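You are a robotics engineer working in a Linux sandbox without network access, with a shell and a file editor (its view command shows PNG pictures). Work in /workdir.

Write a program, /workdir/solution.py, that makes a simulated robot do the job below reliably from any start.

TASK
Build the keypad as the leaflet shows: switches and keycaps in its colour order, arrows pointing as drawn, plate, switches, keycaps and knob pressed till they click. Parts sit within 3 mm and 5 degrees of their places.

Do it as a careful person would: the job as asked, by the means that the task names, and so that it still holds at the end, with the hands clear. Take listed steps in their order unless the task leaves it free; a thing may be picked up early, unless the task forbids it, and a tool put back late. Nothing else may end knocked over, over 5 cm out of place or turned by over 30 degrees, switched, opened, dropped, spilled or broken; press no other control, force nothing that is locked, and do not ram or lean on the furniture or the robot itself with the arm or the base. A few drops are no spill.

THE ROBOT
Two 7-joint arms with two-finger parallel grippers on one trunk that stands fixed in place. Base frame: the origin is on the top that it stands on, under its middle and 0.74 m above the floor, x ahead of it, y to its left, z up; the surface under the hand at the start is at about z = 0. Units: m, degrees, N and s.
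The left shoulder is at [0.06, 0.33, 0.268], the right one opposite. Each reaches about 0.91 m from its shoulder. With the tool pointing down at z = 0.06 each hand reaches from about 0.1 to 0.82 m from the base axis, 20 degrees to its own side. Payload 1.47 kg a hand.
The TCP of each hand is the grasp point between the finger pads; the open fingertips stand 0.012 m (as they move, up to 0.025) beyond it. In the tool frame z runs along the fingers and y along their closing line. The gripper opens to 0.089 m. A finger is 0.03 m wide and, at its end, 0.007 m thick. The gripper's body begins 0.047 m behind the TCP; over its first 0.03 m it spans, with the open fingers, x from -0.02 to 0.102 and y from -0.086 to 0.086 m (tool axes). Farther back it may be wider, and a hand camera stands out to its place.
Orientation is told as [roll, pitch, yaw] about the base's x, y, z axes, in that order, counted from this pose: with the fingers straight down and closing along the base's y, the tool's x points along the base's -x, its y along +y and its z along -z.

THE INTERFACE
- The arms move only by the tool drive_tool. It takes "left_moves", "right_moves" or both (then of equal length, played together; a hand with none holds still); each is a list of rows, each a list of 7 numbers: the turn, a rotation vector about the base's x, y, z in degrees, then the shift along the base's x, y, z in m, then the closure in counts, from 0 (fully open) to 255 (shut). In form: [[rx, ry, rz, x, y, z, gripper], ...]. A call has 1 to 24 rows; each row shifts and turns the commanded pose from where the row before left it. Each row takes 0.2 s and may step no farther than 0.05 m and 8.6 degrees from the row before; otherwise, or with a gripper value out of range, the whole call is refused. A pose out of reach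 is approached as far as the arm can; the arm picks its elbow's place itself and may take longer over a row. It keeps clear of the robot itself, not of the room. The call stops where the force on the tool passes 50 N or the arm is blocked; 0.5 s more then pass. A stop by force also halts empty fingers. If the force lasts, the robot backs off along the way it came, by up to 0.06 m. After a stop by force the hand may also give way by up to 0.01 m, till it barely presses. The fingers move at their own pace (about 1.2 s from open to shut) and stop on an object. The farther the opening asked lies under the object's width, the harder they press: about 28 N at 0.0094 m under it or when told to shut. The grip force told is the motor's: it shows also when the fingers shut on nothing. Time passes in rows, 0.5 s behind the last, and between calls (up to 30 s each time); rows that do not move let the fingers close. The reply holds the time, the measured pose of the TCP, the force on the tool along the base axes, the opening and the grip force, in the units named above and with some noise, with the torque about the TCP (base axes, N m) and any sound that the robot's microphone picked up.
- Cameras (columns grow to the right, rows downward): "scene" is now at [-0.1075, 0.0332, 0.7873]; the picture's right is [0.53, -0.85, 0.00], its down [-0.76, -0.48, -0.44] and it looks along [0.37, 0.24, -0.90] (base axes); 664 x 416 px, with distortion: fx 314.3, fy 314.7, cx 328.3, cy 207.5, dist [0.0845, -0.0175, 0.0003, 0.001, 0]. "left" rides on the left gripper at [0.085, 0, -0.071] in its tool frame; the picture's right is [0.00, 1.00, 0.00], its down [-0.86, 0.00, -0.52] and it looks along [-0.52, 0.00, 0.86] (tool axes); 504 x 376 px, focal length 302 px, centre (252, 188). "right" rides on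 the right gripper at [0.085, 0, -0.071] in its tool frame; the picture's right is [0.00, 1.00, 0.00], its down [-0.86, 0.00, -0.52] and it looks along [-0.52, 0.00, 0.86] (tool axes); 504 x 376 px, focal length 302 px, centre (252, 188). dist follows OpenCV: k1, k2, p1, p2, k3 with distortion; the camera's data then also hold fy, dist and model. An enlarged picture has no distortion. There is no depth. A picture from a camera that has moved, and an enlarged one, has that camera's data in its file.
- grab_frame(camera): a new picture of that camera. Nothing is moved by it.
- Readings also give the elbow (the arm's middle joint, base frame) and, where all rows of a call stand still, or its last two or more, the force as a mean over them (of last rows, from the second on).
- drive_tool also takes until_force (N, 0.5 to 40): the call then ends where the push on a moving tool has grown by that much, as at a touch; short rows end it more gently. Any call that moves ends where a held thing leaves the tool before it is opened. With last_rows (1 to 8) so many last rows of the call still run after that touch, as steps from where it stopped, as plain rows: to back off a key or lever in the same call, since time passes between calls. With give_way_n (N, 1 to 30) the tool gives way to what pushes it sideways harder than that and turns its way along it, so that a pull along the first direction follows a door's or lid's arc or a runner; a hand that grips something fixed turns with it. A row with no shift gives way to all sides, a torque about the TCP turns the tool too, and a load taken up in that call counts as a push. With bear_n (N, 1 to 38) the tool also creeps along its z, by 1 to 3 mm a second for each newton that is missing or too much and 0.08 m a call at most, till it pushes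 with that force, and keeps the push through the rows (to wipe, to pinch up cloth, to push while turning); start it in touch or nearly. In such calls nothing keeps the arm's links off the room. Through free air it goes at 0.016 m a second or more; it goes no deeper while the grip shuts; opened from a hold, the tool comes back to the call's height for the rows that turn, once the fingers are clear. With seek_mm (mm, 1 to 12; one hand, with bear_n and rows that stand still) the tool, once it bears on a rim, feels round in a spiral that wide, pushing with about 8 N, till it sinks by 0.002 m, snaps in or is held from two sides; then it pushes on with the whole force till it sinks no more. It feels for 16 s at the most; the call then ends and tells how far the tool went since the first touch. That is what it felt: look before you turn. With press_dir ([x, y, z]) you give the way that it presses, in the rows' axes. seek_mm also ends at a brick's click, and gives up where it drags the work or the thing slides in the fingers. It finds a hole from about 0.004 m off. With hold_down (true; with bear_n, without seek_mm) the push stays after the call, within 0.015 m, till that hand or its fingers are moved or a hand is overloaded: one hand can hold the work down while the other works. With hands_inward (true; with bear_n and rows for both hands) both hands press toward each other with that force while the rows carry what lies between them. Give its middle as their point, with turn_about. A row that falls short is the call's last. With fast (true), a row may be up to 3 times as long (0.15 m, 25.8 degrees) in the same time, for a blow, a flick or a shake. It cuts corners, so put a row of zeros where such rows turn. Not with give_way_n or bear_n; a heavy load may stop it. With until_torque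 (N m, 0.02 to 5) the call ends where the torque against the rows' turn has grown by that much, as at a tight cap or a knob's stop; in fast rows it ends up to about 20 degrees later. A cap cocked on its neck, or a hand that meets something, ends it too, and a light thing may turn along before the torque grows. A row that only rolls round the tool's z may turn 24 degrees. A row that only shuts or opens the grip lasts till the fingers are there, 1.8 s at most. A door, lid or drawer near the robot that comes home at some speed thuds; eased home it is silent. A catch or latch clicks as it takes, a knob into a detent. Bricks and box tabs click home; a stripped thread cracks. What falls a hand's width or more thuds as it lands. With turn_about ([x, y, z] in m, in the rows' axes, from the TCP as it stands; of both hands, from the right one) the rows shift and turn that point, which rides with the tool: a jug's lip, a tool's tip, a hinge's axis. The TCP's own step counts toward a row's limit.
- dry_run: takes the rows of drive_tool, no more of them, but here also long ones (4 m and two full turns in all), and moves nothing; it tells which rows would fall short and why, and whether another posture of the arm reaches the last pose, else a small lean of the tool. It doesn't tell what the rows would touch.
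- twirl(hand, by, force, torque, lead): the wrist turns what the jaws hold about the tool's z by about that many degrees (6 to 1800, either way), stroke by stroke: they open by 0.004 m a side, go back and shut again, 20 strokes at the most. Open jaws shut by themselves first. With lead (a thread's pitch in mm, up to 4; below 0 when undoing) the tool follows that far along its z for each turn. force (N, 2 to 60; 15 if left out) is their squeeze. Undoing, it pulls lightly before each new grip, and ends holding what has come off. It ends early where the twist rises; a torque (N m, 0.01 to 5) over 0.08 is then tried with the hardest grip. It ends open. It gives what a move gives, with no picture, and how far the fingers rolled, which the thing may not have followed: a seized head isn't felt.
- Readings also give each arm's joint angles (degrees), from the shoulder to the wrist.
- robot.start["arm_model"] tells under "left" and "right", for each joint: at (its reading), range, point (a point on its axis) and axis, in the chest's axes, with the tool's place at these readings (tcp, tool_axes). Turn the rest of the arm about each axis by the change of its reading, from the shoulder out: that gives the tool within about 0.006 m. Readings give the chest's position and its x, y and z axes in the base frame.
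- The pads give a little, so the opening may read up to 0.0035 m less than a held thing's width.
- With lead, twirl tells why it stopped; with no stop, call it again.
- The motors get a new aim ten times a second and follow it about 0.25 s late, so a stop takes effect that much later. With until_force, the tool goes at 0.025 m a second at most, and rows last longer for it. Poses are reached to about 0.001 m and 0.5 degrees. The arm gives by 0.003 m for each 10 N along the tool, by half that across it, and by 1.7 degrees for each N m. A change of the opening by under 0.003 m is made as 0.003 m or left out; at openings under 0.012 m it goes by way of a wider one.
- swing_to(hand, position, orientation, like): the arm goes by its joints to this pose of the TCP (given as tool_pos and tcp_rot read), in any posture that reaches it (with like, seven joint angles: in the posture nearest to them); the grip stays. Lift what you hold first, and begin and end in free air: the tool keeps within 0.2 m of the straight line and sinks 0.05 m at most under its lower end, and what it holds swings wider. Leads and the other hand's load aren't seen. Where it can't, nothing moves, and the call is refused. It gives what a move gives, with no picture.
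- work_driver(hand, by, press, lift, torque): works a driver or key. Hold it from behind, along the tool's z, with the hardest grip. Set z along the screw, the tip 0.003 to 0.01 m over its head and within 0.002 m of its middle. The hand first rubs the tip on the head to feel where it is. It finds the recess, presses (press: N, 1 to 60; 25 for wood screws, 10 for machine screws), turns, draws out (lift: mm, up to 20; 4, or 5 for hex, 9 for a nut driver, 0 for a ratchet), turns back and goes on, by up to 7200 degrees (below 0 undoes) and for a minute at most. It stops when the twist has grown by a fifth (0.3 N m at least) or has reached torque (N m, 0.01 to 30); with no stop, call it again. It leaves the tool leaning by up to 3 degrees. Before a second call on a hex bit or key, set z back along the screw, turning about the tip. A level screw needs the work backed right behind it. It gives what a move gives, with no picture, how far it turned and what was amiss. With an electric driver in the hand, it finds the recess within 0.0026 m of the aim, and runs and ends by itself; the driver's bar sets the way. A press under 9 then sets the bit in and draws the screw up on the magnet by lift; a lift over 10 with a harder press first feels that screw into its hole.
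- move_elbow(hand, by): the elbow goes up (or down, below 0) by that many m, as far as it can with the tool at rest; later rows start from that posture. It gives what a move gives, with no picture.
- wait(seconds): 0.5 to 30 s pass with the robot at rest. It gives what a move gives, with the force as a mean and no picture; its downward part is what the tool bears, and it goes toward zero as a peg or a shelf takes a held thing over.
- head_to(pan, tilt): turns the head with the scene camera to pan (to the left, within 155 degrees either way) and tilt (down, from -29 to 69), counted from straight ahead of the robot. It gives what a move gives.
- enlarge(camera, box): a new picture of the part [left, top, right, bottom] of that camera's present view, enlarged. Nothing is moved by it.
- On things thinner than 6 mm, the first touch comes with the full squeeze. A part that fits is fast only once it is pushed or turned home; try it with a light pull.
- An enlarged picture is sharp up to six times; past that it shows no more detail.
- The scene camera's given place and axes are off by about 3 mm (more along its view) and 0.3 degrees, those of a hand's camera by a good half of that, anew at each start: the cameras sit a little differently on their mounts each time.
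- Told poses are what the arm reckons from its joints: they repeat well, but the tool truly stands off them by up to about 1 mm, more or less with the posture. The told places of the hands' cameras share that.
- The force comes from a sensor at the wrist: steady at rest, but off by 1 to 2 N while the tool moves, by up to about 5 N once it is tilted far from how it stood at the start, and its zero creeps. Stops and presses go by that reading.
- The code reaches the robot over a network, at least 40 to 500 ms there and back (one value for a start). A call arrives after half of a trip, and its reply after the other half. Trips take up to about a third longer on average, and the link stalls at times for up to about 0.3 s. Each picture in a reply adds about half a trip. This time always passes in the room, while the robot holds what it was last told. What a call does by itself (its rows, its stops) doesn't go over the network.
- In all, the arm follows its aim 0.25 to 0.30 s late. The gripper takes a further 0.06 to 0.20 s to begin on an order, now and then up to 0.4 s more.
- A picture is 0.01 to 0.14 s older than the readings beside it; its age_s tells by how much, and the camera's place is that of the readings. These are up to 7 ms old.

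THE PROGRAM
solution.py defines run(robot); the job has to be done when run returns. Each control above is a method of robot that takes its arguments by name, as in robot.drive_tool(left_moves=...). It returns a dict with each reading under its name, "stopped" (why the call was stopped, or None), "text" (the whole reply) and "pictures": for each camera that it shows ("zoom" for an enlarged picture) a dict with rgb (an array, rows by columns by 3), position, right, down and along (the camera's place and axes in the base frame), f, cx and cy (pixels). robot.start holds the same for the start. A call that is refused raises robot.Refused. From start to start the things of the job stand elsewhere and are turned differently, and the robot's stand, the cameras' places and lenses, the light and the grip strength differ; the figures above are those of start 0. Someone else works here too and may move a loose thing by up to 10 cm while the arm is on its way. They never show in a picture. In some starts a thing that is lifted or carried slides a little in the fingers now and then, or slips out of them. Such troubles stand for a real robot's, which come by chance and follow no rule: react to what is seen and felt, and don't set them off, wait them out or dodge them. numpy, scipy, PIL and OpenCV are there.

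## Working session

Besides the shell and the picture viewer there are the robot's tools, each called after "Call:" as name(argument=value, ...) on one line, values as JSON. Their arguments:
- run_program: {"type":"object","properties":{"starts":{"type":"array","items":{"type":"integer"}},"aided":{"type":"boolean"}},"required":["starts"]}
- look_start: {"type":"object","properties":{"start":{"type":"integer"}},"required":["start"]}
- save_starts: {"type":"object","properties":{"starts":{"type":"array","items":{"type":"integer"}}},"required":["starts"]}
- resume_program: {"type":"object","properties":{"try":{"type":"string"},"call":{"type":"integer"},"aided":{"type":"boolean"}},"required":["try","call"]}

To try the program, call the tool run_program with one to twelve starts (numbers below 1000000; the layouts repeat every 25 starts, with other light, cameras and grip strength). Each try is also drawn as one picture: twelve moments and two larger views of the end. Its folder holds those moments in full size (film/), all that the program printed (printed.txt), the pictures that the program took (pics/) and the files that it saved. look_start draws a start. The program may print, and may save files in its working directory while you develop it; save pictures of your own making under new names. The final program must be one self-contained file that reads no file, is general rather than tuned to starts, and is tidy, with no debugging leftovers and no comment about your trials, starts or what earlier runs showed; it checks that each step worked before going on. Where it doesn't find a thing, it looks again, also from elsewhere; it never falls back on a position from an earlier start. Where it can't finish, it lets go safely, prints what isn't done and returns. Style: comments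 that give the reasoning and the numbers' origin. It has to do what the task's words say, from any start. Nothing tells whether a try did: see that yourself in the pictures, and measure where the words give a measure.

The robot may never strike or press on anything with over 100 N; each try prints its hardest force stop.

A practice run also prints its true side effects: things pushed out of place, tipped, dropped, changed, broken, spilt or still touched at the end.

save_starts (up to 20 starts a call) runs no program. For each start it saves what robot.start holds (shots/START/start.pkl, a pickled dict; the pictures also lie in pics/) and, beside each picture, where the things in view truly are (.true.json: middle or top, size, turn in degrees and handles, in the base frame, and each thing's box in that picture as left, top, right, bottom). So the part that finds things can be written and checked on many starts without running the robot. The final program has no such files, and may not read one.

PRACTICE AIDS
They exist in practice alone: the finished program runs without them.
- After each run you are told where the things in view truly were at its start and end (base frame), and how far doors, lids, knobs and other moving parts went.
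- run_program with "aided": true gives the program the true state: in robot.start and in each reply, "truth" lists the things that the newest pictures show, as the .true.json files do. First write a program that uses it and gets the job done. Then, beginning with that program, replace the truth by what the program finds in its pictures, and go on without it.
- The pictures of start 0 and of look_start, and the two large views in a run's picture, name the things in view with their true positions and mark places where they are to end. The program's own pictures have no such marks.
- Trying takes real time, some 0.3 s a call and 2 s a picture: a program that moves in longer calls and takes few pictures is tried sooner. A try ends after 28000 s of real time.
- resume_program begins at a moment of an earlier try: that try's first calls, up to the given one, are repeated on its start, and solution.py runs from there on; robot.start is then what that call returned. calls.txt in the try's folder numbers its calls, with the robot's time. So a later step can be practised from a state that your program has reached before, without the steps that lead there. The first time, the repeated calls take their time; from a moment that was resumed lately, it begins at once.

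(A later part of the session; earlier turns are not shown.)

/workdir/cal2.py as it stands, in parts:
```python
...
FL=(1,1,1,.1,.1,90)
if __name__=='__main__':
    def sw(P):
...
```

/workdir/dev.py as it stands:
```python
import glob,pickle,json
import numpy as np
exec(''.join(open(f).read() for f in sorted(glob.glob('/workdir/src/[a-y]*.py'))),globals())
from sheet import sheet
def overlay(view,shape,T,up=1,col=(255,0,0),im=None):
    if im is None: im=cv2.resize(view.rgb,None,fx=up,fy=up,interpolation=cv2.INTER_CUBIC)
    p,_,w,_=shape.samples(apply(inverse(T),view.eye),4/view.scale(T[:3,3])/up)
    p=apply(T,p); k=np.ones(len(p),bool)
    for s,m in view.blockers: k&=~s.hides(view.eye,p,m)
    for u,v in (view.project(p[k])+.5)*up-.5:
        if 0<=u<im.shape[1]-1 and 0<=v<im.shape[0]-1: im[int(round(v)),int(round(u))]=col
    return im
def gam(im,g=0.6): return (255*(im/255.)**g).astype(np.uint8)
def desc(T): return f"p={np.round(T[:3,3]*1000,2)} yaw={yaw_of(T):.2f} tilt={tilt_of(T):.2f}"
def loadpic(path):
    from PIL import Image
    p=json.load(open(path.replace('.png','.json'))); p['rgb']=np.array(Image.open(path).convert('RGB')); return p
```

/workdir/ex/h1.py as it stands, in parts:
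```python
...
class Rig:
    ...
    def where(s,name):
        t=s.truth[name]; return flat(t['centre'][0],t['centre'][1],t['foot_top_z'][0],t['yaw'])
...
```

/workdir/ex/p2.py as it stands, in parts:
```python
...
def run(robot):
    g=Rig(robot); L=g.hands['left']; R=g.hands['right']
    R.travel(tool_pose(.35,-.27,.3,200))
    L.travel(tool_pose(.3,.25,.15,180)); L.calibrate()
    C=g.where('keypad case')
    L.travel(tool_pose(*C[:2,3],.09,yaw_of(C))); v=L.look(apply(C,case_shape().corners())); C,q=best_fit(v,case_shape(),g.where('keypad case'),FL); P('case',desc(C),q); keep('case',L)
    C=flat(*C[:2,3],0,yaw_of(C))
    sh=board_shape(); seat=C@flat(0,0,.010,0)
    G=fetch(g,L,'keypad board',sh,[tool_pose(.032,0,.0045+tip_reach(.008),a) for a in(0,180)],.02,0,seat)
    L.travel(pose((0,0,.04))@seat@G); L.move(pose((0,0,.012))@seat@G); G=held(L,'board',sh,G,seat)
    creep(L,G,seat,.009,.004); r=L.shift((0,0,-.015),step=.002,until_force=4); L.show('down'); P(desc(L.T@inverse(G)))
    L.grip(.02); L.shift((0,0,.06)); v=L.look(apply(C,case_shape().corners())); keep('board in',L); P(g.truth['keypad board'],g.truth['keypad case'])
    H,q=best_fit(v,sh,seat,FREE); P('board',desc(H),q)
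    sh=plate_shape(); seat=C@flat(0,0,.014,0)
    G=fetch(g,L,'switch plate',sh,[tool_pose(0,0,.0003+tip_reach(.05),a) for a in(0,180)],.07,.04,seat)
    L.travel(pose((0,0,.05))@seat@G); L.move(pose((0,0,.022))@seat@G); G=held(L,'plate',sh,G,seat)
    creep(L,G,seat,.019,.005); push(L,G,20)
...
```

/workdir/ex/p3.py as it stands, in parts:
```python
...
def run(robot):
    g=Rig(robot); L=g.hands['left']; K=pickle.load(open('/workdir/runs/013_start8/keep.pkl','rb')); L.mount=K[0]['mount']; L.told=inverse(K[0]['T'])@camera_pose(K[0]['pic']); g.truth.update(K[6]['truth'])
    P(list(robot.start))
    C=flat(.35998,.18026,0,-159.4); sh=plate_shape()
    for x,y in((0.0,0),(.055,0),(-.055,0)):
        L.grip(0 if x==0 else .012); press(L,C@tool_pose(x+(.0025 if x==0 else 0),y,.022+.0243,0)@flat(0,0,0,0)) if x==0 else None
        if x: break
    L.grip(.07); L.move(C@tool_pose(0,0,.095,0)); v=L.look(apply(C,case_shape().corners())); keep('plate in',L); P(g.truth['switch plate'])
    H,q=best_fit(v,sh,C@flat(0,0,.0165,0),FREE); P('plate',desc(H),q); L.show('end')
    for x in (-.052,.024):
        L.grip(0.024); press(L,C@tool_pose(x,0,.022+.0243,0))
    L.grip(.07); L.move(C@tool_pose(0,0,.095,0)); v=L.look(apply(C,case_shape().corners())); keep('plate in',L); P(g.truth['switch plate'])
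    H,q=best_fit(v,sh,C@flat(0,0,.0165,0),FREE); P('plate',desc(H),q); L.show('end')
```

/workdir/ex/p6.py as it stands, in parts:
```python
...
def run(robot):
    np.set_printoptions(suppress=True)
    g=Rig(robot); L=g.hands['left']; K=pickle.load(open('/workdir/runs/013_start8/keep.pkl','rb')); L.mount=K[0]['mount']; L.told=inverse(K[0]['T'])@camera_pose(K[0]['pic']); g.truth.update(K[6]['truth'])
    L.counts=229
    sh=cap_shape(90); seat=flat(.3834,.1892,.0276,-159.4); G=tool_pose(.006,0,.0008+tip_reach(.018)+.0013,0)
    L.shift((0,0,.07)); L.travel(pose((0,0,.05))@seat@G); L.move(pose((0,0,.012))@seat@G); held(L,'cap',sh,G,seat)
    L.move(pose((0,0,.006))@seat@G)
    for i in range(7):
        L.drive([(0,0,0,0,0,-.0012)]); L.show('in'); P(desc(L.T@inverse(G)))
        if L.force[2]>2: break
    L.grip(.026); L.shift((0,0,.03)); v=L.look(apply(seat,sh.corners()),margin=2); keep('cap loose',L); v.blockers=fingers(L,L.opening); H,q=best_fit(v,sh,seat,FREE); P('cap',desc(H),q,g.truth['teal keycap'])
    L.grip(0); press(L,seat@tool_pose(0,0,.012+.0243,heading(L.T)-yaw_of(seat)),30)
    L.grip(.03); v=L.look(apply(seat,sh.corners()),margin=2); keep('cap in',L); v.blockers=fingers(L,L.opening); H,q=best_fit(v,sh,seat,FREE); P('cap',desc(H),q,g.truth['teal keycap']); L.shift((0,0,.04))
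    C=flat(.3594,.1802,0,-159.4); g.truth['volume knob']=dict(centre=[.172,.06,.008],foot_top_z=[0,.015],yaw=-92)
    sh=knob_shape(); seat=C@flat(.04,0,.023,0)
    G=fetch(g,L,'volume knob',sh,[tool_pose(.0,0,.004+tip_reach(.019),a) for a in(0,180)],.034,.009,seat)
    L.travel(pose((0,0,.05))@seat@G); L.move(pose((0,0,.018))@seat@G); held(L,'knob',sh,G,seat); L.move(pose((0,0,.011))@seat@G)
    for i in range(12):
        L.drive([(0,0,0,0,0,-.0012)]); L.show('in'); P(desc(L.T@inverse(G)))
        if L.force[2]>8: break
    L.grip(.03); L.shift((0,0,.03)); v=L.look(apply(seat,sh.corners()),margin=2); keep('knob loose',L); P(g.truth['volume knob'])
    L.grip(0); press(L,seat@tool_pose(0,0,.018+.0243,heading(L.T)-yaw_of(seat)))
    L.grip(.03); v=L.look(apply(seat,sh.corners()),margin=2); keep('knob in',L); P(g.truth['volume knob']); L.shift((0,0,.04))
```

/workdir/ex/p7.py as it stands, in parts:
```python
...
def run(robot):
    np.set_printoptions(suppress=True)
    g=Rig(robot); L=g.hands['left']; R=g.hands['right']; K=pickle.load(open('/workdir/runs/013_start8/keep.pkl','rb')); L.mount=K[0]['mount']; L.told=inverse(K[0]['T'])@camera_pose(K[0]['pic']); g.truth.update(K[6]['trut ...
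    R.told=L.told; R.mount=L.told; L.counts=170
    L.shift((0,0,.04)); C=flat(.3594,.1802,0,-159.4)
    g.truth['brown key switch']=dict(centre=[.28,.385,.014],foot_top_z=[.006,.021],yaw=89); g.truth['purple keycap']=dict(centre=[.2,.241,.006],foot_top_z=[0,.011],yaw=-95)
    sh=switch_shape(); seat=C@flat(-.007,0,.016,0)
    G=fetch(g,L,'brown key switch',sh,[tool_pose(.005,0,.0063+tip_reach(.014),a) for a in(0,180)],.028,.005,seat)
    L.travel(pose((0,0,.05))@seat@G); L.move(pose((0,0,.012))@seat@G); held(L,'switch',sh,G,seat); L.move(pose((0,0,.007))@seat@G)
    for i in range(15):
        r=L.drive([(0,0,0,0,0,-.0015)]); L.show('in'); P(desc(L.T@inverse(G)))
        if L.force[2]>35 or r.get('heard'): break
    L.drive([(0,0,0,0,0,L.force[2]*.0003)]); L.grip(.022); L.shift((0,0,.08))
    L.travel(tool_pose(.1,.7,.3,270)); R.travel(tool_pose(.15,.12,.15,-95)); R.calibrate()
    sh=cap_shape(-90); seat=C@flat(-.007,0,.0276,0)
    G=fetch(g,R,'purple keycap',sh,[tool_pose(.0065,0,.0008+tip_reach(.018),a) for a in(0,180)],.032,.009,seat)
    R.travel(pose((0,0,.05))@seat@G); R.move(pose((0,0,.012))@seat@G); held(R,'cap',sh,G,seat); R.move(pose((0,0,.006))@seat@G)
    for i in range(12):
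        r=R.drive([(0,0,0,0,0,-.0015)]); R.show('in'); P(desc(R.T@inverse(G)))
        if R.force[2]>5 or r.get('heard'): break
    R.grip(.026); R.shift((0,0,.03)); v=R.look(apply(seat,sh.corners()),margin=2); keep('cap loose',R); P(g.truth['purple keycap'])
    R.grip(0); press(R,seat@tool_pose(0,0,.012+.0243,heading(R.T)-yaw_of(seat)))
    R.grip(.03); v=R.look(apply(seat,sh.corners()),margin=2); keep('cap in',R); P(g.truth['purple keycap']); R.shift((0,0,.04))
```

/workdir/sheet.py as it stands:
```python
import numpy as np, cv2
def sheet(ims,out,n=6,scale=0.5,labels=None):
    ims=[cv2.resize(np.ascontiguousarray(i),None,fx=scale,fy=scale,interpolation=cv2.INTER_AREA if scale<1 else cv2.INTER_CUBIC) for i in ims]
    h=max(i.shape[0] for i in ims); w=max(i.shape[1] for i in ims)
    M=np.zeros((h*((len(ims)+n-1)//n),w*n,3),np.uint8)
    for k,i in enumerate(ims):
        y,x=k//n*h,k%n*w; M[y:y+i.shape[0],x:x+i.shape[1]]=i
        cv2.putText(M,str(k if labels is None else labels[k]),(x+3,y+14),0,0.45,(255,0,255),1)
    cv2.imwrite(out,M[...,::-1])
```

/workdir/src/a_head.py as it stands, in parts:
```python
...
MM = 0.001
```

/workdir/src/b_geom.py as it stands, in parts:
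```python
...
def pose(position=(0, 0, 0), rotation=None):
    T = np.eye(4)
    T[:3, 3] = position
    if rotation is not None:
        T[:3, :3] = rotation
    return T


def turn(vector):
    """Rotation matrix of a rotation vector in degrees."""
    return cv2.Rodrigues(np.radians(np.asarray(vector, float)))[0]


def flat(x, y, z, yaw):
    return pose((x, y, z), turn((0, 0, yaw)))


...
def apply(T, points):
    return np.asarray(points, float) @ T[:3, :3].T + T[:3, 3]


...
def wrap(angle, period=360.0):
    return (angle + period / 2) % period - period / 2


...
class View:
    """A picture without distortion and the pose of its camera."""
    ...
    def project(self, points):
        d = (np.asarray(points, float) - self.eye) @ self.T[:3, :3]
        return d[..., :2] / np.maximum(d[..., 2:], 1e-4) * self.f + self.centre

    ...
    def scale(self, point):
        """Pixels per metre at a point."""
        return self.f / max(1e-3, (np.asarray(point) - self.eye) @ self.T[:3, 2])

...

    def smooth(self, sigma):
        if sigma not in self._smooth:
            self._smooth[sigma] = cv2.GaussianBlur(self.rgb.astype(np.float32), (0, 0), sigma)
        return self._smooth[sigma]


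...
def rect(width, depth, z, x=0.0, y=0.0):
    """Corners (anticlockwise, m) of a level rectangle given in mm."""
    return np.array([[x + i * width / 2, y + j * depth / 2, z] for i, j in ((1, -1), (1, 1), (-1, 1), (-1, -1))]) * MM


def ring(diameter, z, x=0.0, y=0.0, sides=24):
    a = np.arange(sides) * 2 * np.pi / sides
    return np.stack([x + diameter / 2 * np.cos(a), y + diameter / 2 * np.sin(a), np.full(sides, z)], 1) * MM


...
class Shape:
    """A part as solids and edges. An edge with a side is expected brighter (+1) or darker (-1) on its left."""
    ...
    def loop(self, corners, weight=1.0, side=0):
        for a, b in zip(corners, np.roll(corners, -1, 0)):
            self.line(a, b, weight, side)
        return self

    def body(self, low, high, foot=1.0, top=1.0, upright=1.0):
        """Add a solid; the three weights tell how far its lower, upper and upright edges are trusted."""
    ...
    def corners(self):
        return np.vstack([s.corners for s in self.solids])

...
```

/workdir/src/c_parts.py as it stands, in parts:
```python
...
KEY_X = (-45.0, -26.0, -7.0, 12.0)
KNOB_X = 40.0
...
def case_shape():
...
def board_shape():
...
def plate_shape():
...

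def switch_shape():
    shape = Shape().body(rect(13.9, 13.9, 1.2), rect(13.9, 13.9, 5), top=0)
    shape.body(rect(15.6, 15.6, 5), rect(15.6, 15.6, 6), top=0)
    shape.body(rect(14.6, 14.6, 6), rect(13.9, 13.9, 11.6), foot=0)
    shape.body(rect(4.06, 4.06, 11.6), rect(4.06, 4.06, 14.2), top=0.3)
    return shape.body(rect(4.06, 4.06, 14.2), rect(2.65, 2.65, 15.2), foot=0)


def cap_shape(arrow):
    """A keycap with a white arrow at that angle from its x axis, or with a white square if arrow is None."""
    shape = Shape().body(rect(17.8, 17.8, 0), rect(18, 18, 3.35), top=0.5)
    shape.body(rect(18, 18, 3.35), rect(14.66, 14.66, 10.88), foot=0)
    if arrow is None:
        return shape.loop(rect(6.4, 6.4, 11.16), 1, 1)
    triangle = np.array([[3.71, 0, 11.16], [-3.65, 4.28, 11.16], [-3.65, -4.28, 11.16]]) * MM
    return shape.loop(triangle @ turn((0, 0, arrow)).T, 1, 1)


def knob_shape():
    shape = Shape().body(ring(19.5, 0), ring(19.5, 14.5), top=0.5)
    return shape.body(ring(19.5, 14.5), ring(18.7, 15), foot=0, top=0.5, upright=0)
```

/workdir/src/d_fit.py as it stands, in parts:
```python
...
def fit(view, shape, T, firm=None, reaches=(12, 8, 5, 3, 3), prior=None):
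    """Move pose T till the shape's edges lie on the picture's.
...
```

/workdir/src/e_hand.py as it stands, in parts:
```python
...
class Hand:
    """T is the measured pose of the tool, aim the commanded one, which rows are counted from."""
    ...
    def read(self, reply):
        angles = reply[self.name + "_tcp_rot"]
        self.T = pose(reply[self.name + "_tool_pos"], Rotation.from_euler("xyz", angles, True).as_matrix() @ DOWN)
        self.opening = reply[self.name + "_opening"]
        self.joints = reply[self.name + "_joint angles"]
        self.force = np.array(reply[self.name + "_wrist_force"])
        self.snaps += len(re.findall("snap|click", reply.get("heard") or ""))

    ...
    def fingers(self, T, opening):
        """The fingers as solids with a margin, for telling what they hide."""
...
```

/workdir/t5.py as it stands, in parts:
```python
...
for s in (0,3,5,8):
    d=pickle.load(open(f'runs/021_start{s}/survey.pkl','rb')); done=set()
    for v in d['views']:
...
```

```bash
cd /workdir && python3 - <<'E'
import re
s=open('src/b_geom.py').read()
s=s.replace('''    def smooth(self, sigma):''','''    def reduced(self, factor):
        """The same view with a whole number of pixels merged into one."""
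        width, height = self.size // factor
        rgb = cv2.resize(self.rgb[:height * factor, :width * factor], (width, height), interpolation=cv2.INTER_AREA)
        cx, cy = (self.centre + 0.5) / factor
        view = View(dict(rgb=rgb, f=self.f / factor, cx=cx, cy=cy), self.T)
        view.blockers = self.blockers
        return view

    def colours(self, points):
        """The colours at which points (rows x columns x 3) appear, and which of them are in plain sight."""
        pixels = self.project(points).astype(np.float32)
        clear = np.ones(self.rgb.shape[:2], np.uint8)
        for solid, _ in self.blockers:
            cv2.fillConvexPoly(clear, cv2.convexHull(self.project(solid.corners).astype(np.int32)), 0)
        clear = cv2.erode(clear, np.ones((5, 5), np.uint8))
        return cv2.remap(self.smooth(0.7), pixels, None, cv2.INTER_LINEAR), cv2.remap(clear, pixels, None, cv2.INTER_NEAREST) > 0

    def smooth(self, sigma):''')
open('src/b_geom.py','w').write(s)
s=open('src/c_parts.py').read()
i=s.index('def switch_shape')
s=s[:i]+'''def switch_shape():
    shape = Shape().body(rect(13.8, 13.8, 1.2), rect(13.8, 13.8, 5), top=0)
    shape.body(rect(15.5, 15.5, 5), rect(15.5, 15.5, 6), top=0)
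    shape.body(rect(14.5, 14.5, 6), rect(13.8, 13.8, 11.55), foot=0)
    shape.body(rect(4.04, 4.04, 11.55), rect(4.04, 4.04, 14.1), top=0.3)
    return shape.body(rect(4.04, 4.04, 14.1), rect(2.65, 2.65, 15.1), foot=0)


def cap_shape(arrow):
    """A keycap with a white arrow at that angle from its x axis, or with a white square if arrow is None."""
    shape = Shape().body(rect(17.95, 17.95, 0), rect(18.15, 18.15, 3.4), top=0.5)
    shape.body(rect(18.15, 18.15, 3.4), rect(14.8, 14.8, 11), foot=0)
    if arrow is None:
        return shape.loop(rect(6.4, 6.4, 11.25), 1, 1)
    triangle = np.array([[3.74, 0, 11.25], [-3.68, 4.32, 11.25], [-3.68, -4.32, 11.25]]) * MM
    return shape.loop(triangle @ turn((0, 0, arrow)).T, 1, 1)


def knob_shape():
    shape = Shape().body(ring(19.7, 0), ring(19.7, 14.5), top=0.5)
    return shape.body(ring(19.7, 14.5), ring(18.9, 15), foot=0, top=0.5, upright=0)


class Part:
    """A piece of the kit. It looks the same after a turn by symmetry degrees; T is its pose once it has been seen."""

    def __init__(self, name, kind, colour, shape, symmetry, x=0.0):
        self.name, self.kind, self.colour, self.shape, self.symmetry, self.x = name, kind, colour, shape, symmetry, x
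        self.size = np.ptp(shape.corners(), axis=0)
        self.middle = np.array([0, 0, self.size[2] / 2])
        self.small = self.size[0] < 0.03
        self.T = None


def kit():
    """The parts in the order of the leaflet's steps; colours and arrows are listed from the label's end to the knob's."""
    parts = [Part("case", "case", "slate", case_shape(), 180), Part("board", "board", "board", board_shape(), 360),
             Part("plate", "plate", "white", plate_shape(), 360)]
    for x, colour in zip(KEY_X, ("red", "blue", "brown", "yellow")):
        parts.append(Part(colour + " switch", "switch", colour, switch_shape(), 90, x))
    for x, colour, arrow in zip(KEY_X, ("green", "orange", "purple", "teal"), (0, None, -90, 90)):
        parts.append(Part(colour + " keycap", "cap", colour, cap_shape(arrow), 90 if arrow is None else 360, x))
    return parts + [Part("knob", "knob", "gold", knob_shape(), 15, KNOB_X)]
'''
open('src/c_parts.py','w').write(s)
E
cat > src/f_sight.py <<'E'


# ---------------------------------------------------------------------------
# Finding things by colour on a grid over the table, and telling them by shape
# ---------------------------------------------------------------------------

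CELL = 1.5 * MM
GRID = np.stack(np.meshgrid(np.arange(-0.06, 0.66, CELL), np.arange(-0.3, 0.64, CELL), indexing="ij"), -1)
TABLE = np.array([1.13, 1.0, 0.79])  # the table top's colour when the plate and the holders are neutral grey

# Ranges of hue, chroma and brightness (the table has 1). Glare adds white, which changes neither hue nor chroma.
COLOURS = {
    "table": ((20, 60), (0.13, 0.48), (0.45, 1.7)),
    "grey": (None, (-1, 0.13), (0.65, 9)),
    "white": (None, (-1, 0.15), (1.2, 9)),
    "slate": ((-180, -110), (0.02, 0.27), (0.1, 0.75)),
    "board": ((128, 182), (0.09, 9), (0, 9)),
    "red": ((-14, 9), (0.25, 9), (0, 9)),
    "blue": ((-152, -120), (0.23, 9), (0, 9)),
    "brown": ((7, 29), (0.06, 0.42), (0.1, 0.72)),
    "yellow": ((38, 60), (0.45, 9), (0, 9)),
    "green": ((90, 150), (0.09, 9), (0, 9)),
    "orange": ((9, 30), (0.4, 9), (0, 9)),
    "purple": ((-117, -60), (0.08, 9), (0, 9)),
    "teal": ((162, 198), (0.13, 9), (0, 9)),
    "gold": ((32, 60), (0.43, 9), (0, 9)),
}


def likeness(rgb, colour):
    """From 0 to 1: how well white-balanced pixels match one of the colours."""
    a, b = rgb[..., 0] - (rgb[..., 1] + rgb[..., 2]) / 2, 0.866 * (rgb[..., 1] - rgb[..., 2])
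    hues, chromas, brightnesses = COLOURS[colour]
    tests = [(np.hypot(a, b), chromas, 0.06), (rgb.mean(-1), brightnesses, 0.15)]
    if hues:
        tests.append((np.mean(hues) + wrap(np.degrees(np.arctan2(b, a)) - np.mean(hues)), hues, 8))
    return np.prod([np.clip(np.minimum(v - low, high - v) / soft + 0.5, 0, 1) for v, (low, high), soft in tests], 0)


def cell_of(points):
    index = np.rint((np.asarray(points)[..., :2] - GRID[0, 0]) / CELL).astype(int)
    return tuple(np.moveaxis(np.clip(index, 0, np.array(GRID.shape[:2]) - 1), -1, 0))


def disc(radius):
    return cv2.getStructuringElement(cv2.MORPH_ELLIPSE, (2 * round(radius / CELL) + 1,) * 2)


def patches(mask, width):
    """What is left of a mask where a square of that width fits into it."""
    return ndimage.maximum_filter(ndimage.minimum_filter(mask, round(width / CELL) | 1), round(width / CELL) | 1)


class Overview:
    """Several views from above, white-balanced on the table top and redrawn on the grid."""

    def __init__(self, views):
        self.views = views
        self.levels, gains = {0: [], 10: []}, []
        middle = (np.abs(GRID - (0.26, 0.15)) < (0.14, 0.25)).all(-1)
        for view in views:
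            for z, layers in self.levels.items():
                rgb, seen = view.colours(np.dstack([GRID, np.full(GRID.shape[:2], z * MM)]))
                if not z:
                    warmth = (rgb[..., 0] - rgb[..., 2]) / (rgb.sum(-1) + 3)
                    table = rgb[seen & middle & (warmth > 0.03) & (warmth < 0.2)]
                    gains.append(TABLE / np.median(table if len(table) else rgb[seen], 0))
                layers.append((rgb * gains[-1].astype(np.float32), seen))
        self.gains = np.median(gains, 0)
        self.seen = np.any([seen for _, seen in self.levels[0]], 0)
        self.bare = self.best("table") > 0.5
        self.leaflets = self.find_leaflets()

    def best(self, colour):
        """A cell has a colour if any view shows it so: in the others something may stand in the way."""
        return np.max([likeness(rgb, colour) * seen for rgb, seen in self.levels[0]], 0)

    def find_leaflets(self):
        """Heights of the leaflets, which stand at the back and lean away by 30 degrees from a long straight foot."""
        paper = self.best("grey") * (GRID[..., 0] > 0.36)
        foot = ndimage.maximum_filter1d(np.roll(paper, -4, 0) * np.roll(self.bare, 4, 0), 3, 0)
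        heights = np.zeros(GRID.shape[:2], np.float32)
        for _ in range(2):
            row = foot.sum(1).argmax()
            along = patches(ndimage.maximum_filter1d(paper[row + 4:row + 16].mean(0) > 0.4, 9), 0.06)
            along &= ndimage.binary_propagation(along & (foot[row] > 0.5), mask=along)
            if foot[row] @ along < 0.04 / CELL:
                break
            # A centimetre of margin covers a leaflet that stands 3 degrees askew.
            face = np.clip((GRID[..., 0] - GRID[row, 0, 0] + 0.01) * math.tan(math.radians(60)), 0, 0.27)
            heights = np.maximum(heights, face * along)
            foot[:, along] = 0
        return heights

    def candidates(self, part, count):
        """Places and yaws where a patch of the part's size has its colour and the surroundings have not."""
        seen = np.sum([seen for _, seen in self.levels[10]], 0)
        like = np.sum([likeness(rgb, part.colour) * seen for rgb, seen in self.levels[10]], 0) / np.maximum(seen, 1)
        like = (like * (self.leaflets < 0.01)).astype(np.float32)
        reach = round((np.hypot(*part.size[:2]) / 2 + 0.008) / CELL)
        offsets = np.stack(np.meshgrid(*[np.arange(-reach, reach + 1) * CELL] * 2, indexing="ij"), -1)
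        yaws = np.arange(0, 180, 180 if part.small else 6)
        scores = []
        for yaw in yaws:
            outside = np.max(np.abs(offsets @ turn((0, 0, yaw))[:2, :2]) - part.size[:2] / 2, -1)
            inner, outer = outside < -MM, (outside > 3 * MM) & (outside < 8 * MM)
            scores.append(cv2.filter2D(like, -1, inner / inner.sum() - outer / outer.sum()))
        score, found = np.max(scores, 0), []
        while len(found) < count and score.max() > 0.12:
            cell = np.unravel_index(score.argmax(), score.shape)
            found.append((flat(*GRID[cell], 10 * MM, yaws[np.argmax([s[cell] for s in scores])]), score[cell]))
            score[np.linalg.norm(GRID - GRID[cell], axis=-1) < part.size[1]] = 0
        return found


def search(view, shape, guesses, firm, prior=None):
    """The best fit that starts from one of the guesses; all are tried roughly on a coarse picture first."""
    coarse = view.reduced(max(1, round(view.scale(guesses[0][:3, 3]) * MM / 3)))
    fits = sorted((fit(coarse, shape, T, firm, (9, 5), prior) for T in guesses), key=lambda found: -found[1])
    fits = [fit(coarse, shape, T, firm, (6, 4, 3), prior)[0] for T, _ in fits[:5]]
    return max((fit(view, shape, T, firm, (6, 4, 3), prior) for T in fits), key=lambda found: found[1])


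def has_colour(view, part, gains, T):
    """Whether a third or more of what the part would cover at T has its colour."""
    points = apply(T, part.shape.corners() * (0.8, 0.8, 0) + part.middle)
    rgb, seen = view.colours((points[:, None] + points[None, :8]) / 2)
    return seen.any() and likeness(rgb[seen] * gains, part.colour).mean() > 0.2


def recognise(view, part, place):
    """The pose and the quality of the part's best fit about a candidate place, lying flat or propped on something."""
    yaws = np.arange(0, part.symmetry, 15 if part.small else 180)
    tilts = [(0, 0, 0)] + [20 * turn((0, 0, a))[0] for a in range(0, 360, 60 if part.small else 90)]
    middle = part.middle if part.small else np.zeros(3)
    guesses = [place @ pose(rotation=turn(tilt) @ turn((0, 0, yaw))) @ pose(-middle) for tilt in tilts for yaw in yaws]
    return search(view, part.shape, guesses, (0.01, 0.01, 0.002 if part.small else 0.006, 8, 8, 20))
E
cat > t6.py <<'E'
from dev import *
import time,sys
NAMES={'case':'keypad case','board':'keypad board','plate':'switch plate','knob':'volume knob'}
def tname(p): return NAMES.get(p.name,p.name.replace('switch','key switch'))
def load(s):
    d=pickle.load(open(f'runs/021_start{s}/survey.pkl','rb')); V=[];tr={}
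    for v in d['views']:
        w=View(v['pic'],v['T']@v['mount']); w.blockers=Hand.fingers(None,v['T'],.0888); V.append(w)
        tr.update({t['name']:t for t in v['truth']})
    return d,V,tr
if __name__=='__main__':
  ims=[]
  for s in range(12):
    d,V,tr=load(s); t0=time.time(); O=Overview(V); out=[]
    for p in kit():
        c=O.candidates(p,4); t=tr[tname(p)]
        e=[np.linalg.norm(T[:2,3]-t['centre'][:2])/MM for T,_ in c]; k=int(np.argmin(e)) if e else -1
        o=max([x[1] for i,x in enumerate(c) if i!=k],default=0)
        out.append(f"{p.name[:4]}:{k},{e[k]:.0f},{c[k][1]:.2f}/{o:.2f}" if e else p.name+':NONE')
    print(s,' '.join(out),f'{time.time()-t0:.1f}s')
    lf=[t for t in d['views'][1]['truth'] if t['name']=='leaflet']
    r,c=np.nonzero(O.leaflets>0); print('   leaflet',GRID[r.min(),0,0]+.01,GRID[0,c.min(),1],GRID[0,c.max(),1],[(round(t['centre'][0]-.0965,3),round(t['centre'][1]+.21,3)) for t in lf])
    im=np.zeros(GRID.shape[:2]+(3,),np.uint8); im[O.seen]=60; im[O.bare]=(170,150,110)
    hold=patches(~O.bare,.042); im[hold&O.seen]=(120,120,160)
    im[O.leaflets>0]//=2; im[O.leaflets>0,1]+=80
    ims.append(im[::-1,::-1])
  sheet(ims,'v/a.png',4,.6)
E
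python3 t6.py
```

```text
0 case:0,2,0.64/0.39 boar:0,4,0.85/0.59 plat:0,1,0.81/0.45 red :0,0,0.98/0.62 blue:0,1,0.82/0.71 brow:0,1,0.91/0.75 yell:0,0,0.98/0.97 gree:0,1,0.85/0.61 oran:0,2,0.92/0.66 purp:0,1,0.80/0.52 teal:0,1,0.78/0.49 knob:0,0,0.95/0.86 2.6s
   leaflet 0.45700000000000046 -0.22349999999999992 0.3690000000000006 [(0.459, 0.43)]
1 case:0,3,0.92/0.48 boar:0,2,0.78/0.50 plat:0,2,0.82/0.44 red :0,1,0.94/0.62 blue:0,2,0.93/0.87 brow:0,3,0.95/0.80 yell:1,0,0.99/1.00 gree:0,3,0.78/0.32 oran:0,3,0.84/0.37 purp:0,1,0.70/0.32 teal:0,2,0.75/0.57 knob:0,3,0.95/0.90 2.4s
   leaflet 0.5065000000000004 -0.047999999999999765 0.35250000000000054 [(0.502, 0.38)]
2 case:0,1,0.98/0.48 boar:0,7,0.75/0.49 plat:0,3,0.84/0.45 red :0,1,0.85/0.61 blue:2,1,0.74/0.82 brow:0,1,0.99/0.72 yell:1,2,0.94/1.00 gree:0,0,0.80/0.14 oran:0,2,0.75/0.41 purp:0,2,0.75/0.18 teal:0,3,0.55/0.50 knob:0,2,0.98/0.78 2.5s
   leaflet 0.4030000000000004 -0.03299999999999975 0.3450000000000006 [(0.402, 0.398), (0.402, -0.19)]
3 case:0,1,0.91/0.43 boar:0,4,0.75/0.52 plat:0,2,0.84/0.45 red :0,0,0.95/0.57 blue:0,1,0.98/0.79 brow:0,1,0.87/0.63 yell:1,1,0.83/0.99 gree:0,5,0.83/0.61 oran:0,2,0.90/0.61 purp:0,4,0.79/0.46 teal:0,1,0.73/0.40 knob:0,1,0.96/0.67 2.5s
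   leaflet 0.4555000000000005 -0.22199999999999992 0.44400000000000067 [(0.455, 0.44), (0.453, -0.14)]
4 case:0,2,0.87/0.47 boar:0,3,0.51/0.40 plat:0,1,0.84/0.44 red :0,2,0.98/0.60 blue:0,1,0.83/0.74 brow:0,2,0.91/0.80 yell:0,2,0.99/0.98 gree:0,1,0.76/0.57 oran:0,2,0.88/0.64 purp:0,1,0.86/0.42 teal:0,1,0.78/0.54 knob:0,1,0.94/0.93 2.5s
   leaflet 0.44950000000000045 -0.22349999999999992 0.4395000000000007 [(0.447, 0.444), (0.453, -0.14)]
5 case:0,2,0.85/0.42 boar:0,3,0.81/0.53 plat:0,2,0.84/0.42 red :0,1,0.95/0.64 blue:0,2,0.88/0.86 brow:0,1,0.93/0.84 yell:0,1,0.92/0.83 gree:0,1,0.80/0.41 oran:0,1,0.77/0.24 purp:0,1,0.84/0.47 teal:0,1,0.81/0.54 knob:0,1,0.96/0.77 2.4s
   leaflet 0.4555000000000005 -0.023999999999999744 0.3420000000000006 [(0.453, -0.24)]
6 case:0,3,0.88/0.48 boar:0,1,0.81/0.57 plat:0,4,0.86/0.46 red :0,2,0.82/0.62 blue:1,1,0.84/0.84 brow:0,2,0.85/0.68 yell:1,1,0.85/1.00 gree:0,1,0.85/0.38 oran:0,2,0.86/0.57 purp:0,2,0.73/0.27 teal:0,2,0.67/0.28 knob:1,3,0.94/0.98 2.5s
   leaflet 0.4015000000000004 -0.026999999999999746 0.3390000000000006 [(0.403, 0.397), (0.402, -0.19)]
7 case:0,1,0.88/0.46 boar:0,3,0.63/0.54 plat:0,2,0.84/0.43 red :0,0,0.94/0.60 blue:0,2,0.83/0.73 brow:0,2,0.96/0.74 yell:1,1,0.93/1.00 gree:0,2,0.83/0.54 oran:0,3,0.85/0.64 purp:0,3,0.88/0.43 teal:0,1,0.73/0.54 knob:0,1,0.96/0.79 2.5s
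   leaflet 0.44800000000000045 -0.22349999999999992 0.44550000000000073 [(0.444, 0.436)]
8 case:0,3,0.69/0.35 boar:0,2,0.82/0.54 plat:0,3,0.80/0.42 red :0,2,1.00/0.62 blue:0,1,0.91/0.67 brow:0,1,1.00/0.83 yell:0,1,1.00/0.99 gree:0,2,0.91/0.31 oran:0,3,0.93/0.35 purp:0,1,0.82/0.30 teal:0,0,0.79/0.35 knob:0,2,0.95/0.93 2.4s
   leaflet 0.4720000000000005 -0.0869999999999998 0.3450000000000006 [(0.47, 0.344)]
9 case:0,1,0.89/0.42 boar:0,3,0.79/0.53 plat:0,1,0.83/0.43 red :0,3,0.95/0.40 blue:0,1,0.83/0.69 brow:0,2,0.92/0.75 yell:1,1,0.99/1.00 gree:0,2,0.89/0.50 oran:0,1,0.90/0.57 purp:0,3,0.77/0.45 teal:0,2,0.68/0.33 knob:0,1,0.96/0.91 2.5sTraceback (most recent call last):
  File "/workdir/t6.py", line 22, in <module>
    r,c=np.nonzero(O.leaflets>0); print('   leaflet',GRID[r.min(),0,0]+.01,GRID[0,c.min(),1],GRID[0,c.max(),1],[(round(t['centre'][0]-.0965,3),round(t['centre'][1]+.21,3)) for t in lf])
                                                          ~~~~~^^
    return umr_minimum(a, axis, None, out, keepdims, initial, where)
ValueError: zero-size array to reduction operation minimum which has no identity
```

View /workdir/v/a.png

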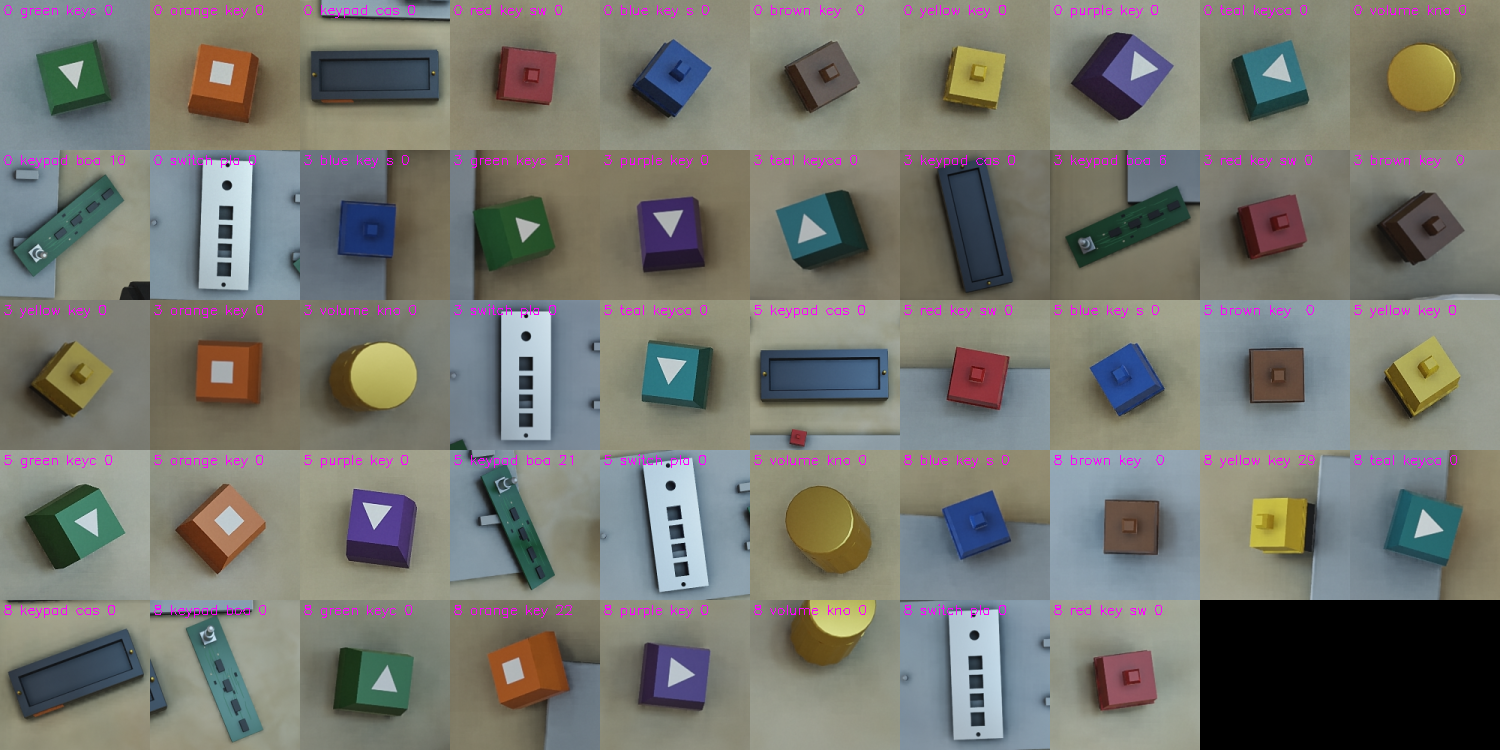

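```bash
cd /workdir && cat > t7.py <<'E'
from t6 import *
ims=[]
for s in range(12):
    d,V,tr=load(s); O=Overview(V)
    im=np.zeros(GRID.shape[:2]+(3,),np.uint8); im[O.seen]=60; im[O.best('grey')>.5]=(220,220,220); im[O.bare]=(170,150,110); im[O.bare&(O.best('grey')>.5)]=(200,100,100)
    im[O.leaflets>0]//=2; im[O.leaflets>0,1]+=80
    for t in [t for v in d['views'] for t in v['truth'] if t['name']=='leaflet']:
        c=cell_of([[t['centre'][0]-.0965,t['centre'][1]+k*.21] for k in(-1,1)])
        for i,j in zip(*c): cv2.circle(im,(int(j),int(i)),4,(255,0,0),-1)
    ims.append(im[::-1,::-1])
sheet(ims,'v/a.png',4,.6)
E
python3 t7.py
```

```text
(no output)
```

View /workdir/v/a.png

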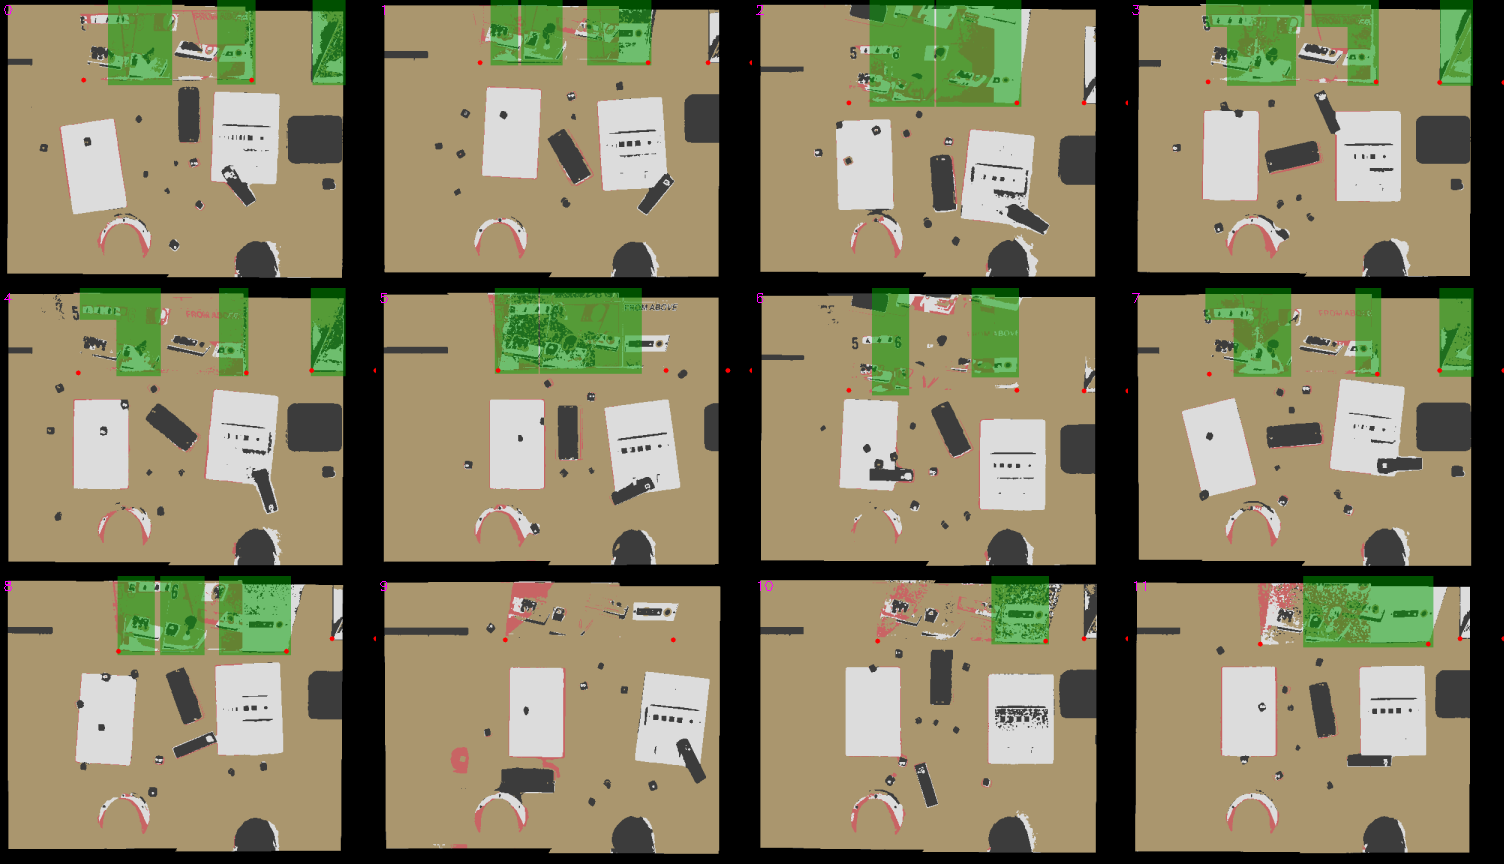

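```bash
cd /workdir && python3 - <<'E'
s=open('src/f_sight.py').read()
i=s.index('    def find_leaflets'); j=s.index('    def candidates')
s=s[:i]+'''    def find_leaflets(self):
        """Heights of the leaflets, which stand at the back and lean away by 30 degrees from a long straight foot."""
        foot = np.zeros(GRID.shape[:2], bool)
        for rgb, seen in self.levels[0]:
            # Paper has half as much blue again as the table top, in any light.
            blue = np.where(seen, ndimage.uniform_filter(rgb[..., 2], 3), np.nan)
            foot |= (np.roll(blue, -4, 0) > np.maximum(0.7, 1.25 * np.roll(blue, 4, 0))) & np.roll(self.bare, 4, 0)
        foot &= GRID[..., 0] > 0.35
        heights = np.zeros(GRID.shape[:2], np.float32)
        for _ in range(2):
            row = ndimage.uniform_filter1d(foot.sum(1).astype(float), 7).argmax()
            along = ndimage.maximum_filter1d(patches(foot[row - 3:row + 4].any(0), 0.012), 15)
            along = patches(along, 0.08)
            # A centimetre of margin covers a leaflet that stands 3 degrees askew.
            face = np.clip((GRID[..., 0] - GRID[row, 0, 0] + 0.01) * math.tan(math.radians(60)), 0, 0.27)
            heights = np.maximum(heights, face * along)
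            foot[:, ndimage.maximum_filter1d(along, 81)] = False
        return heights

'''+s[j:]
open('src/f_sight.py','w').write(s)
E
python3 t7.py
```

```text
(no output)
```

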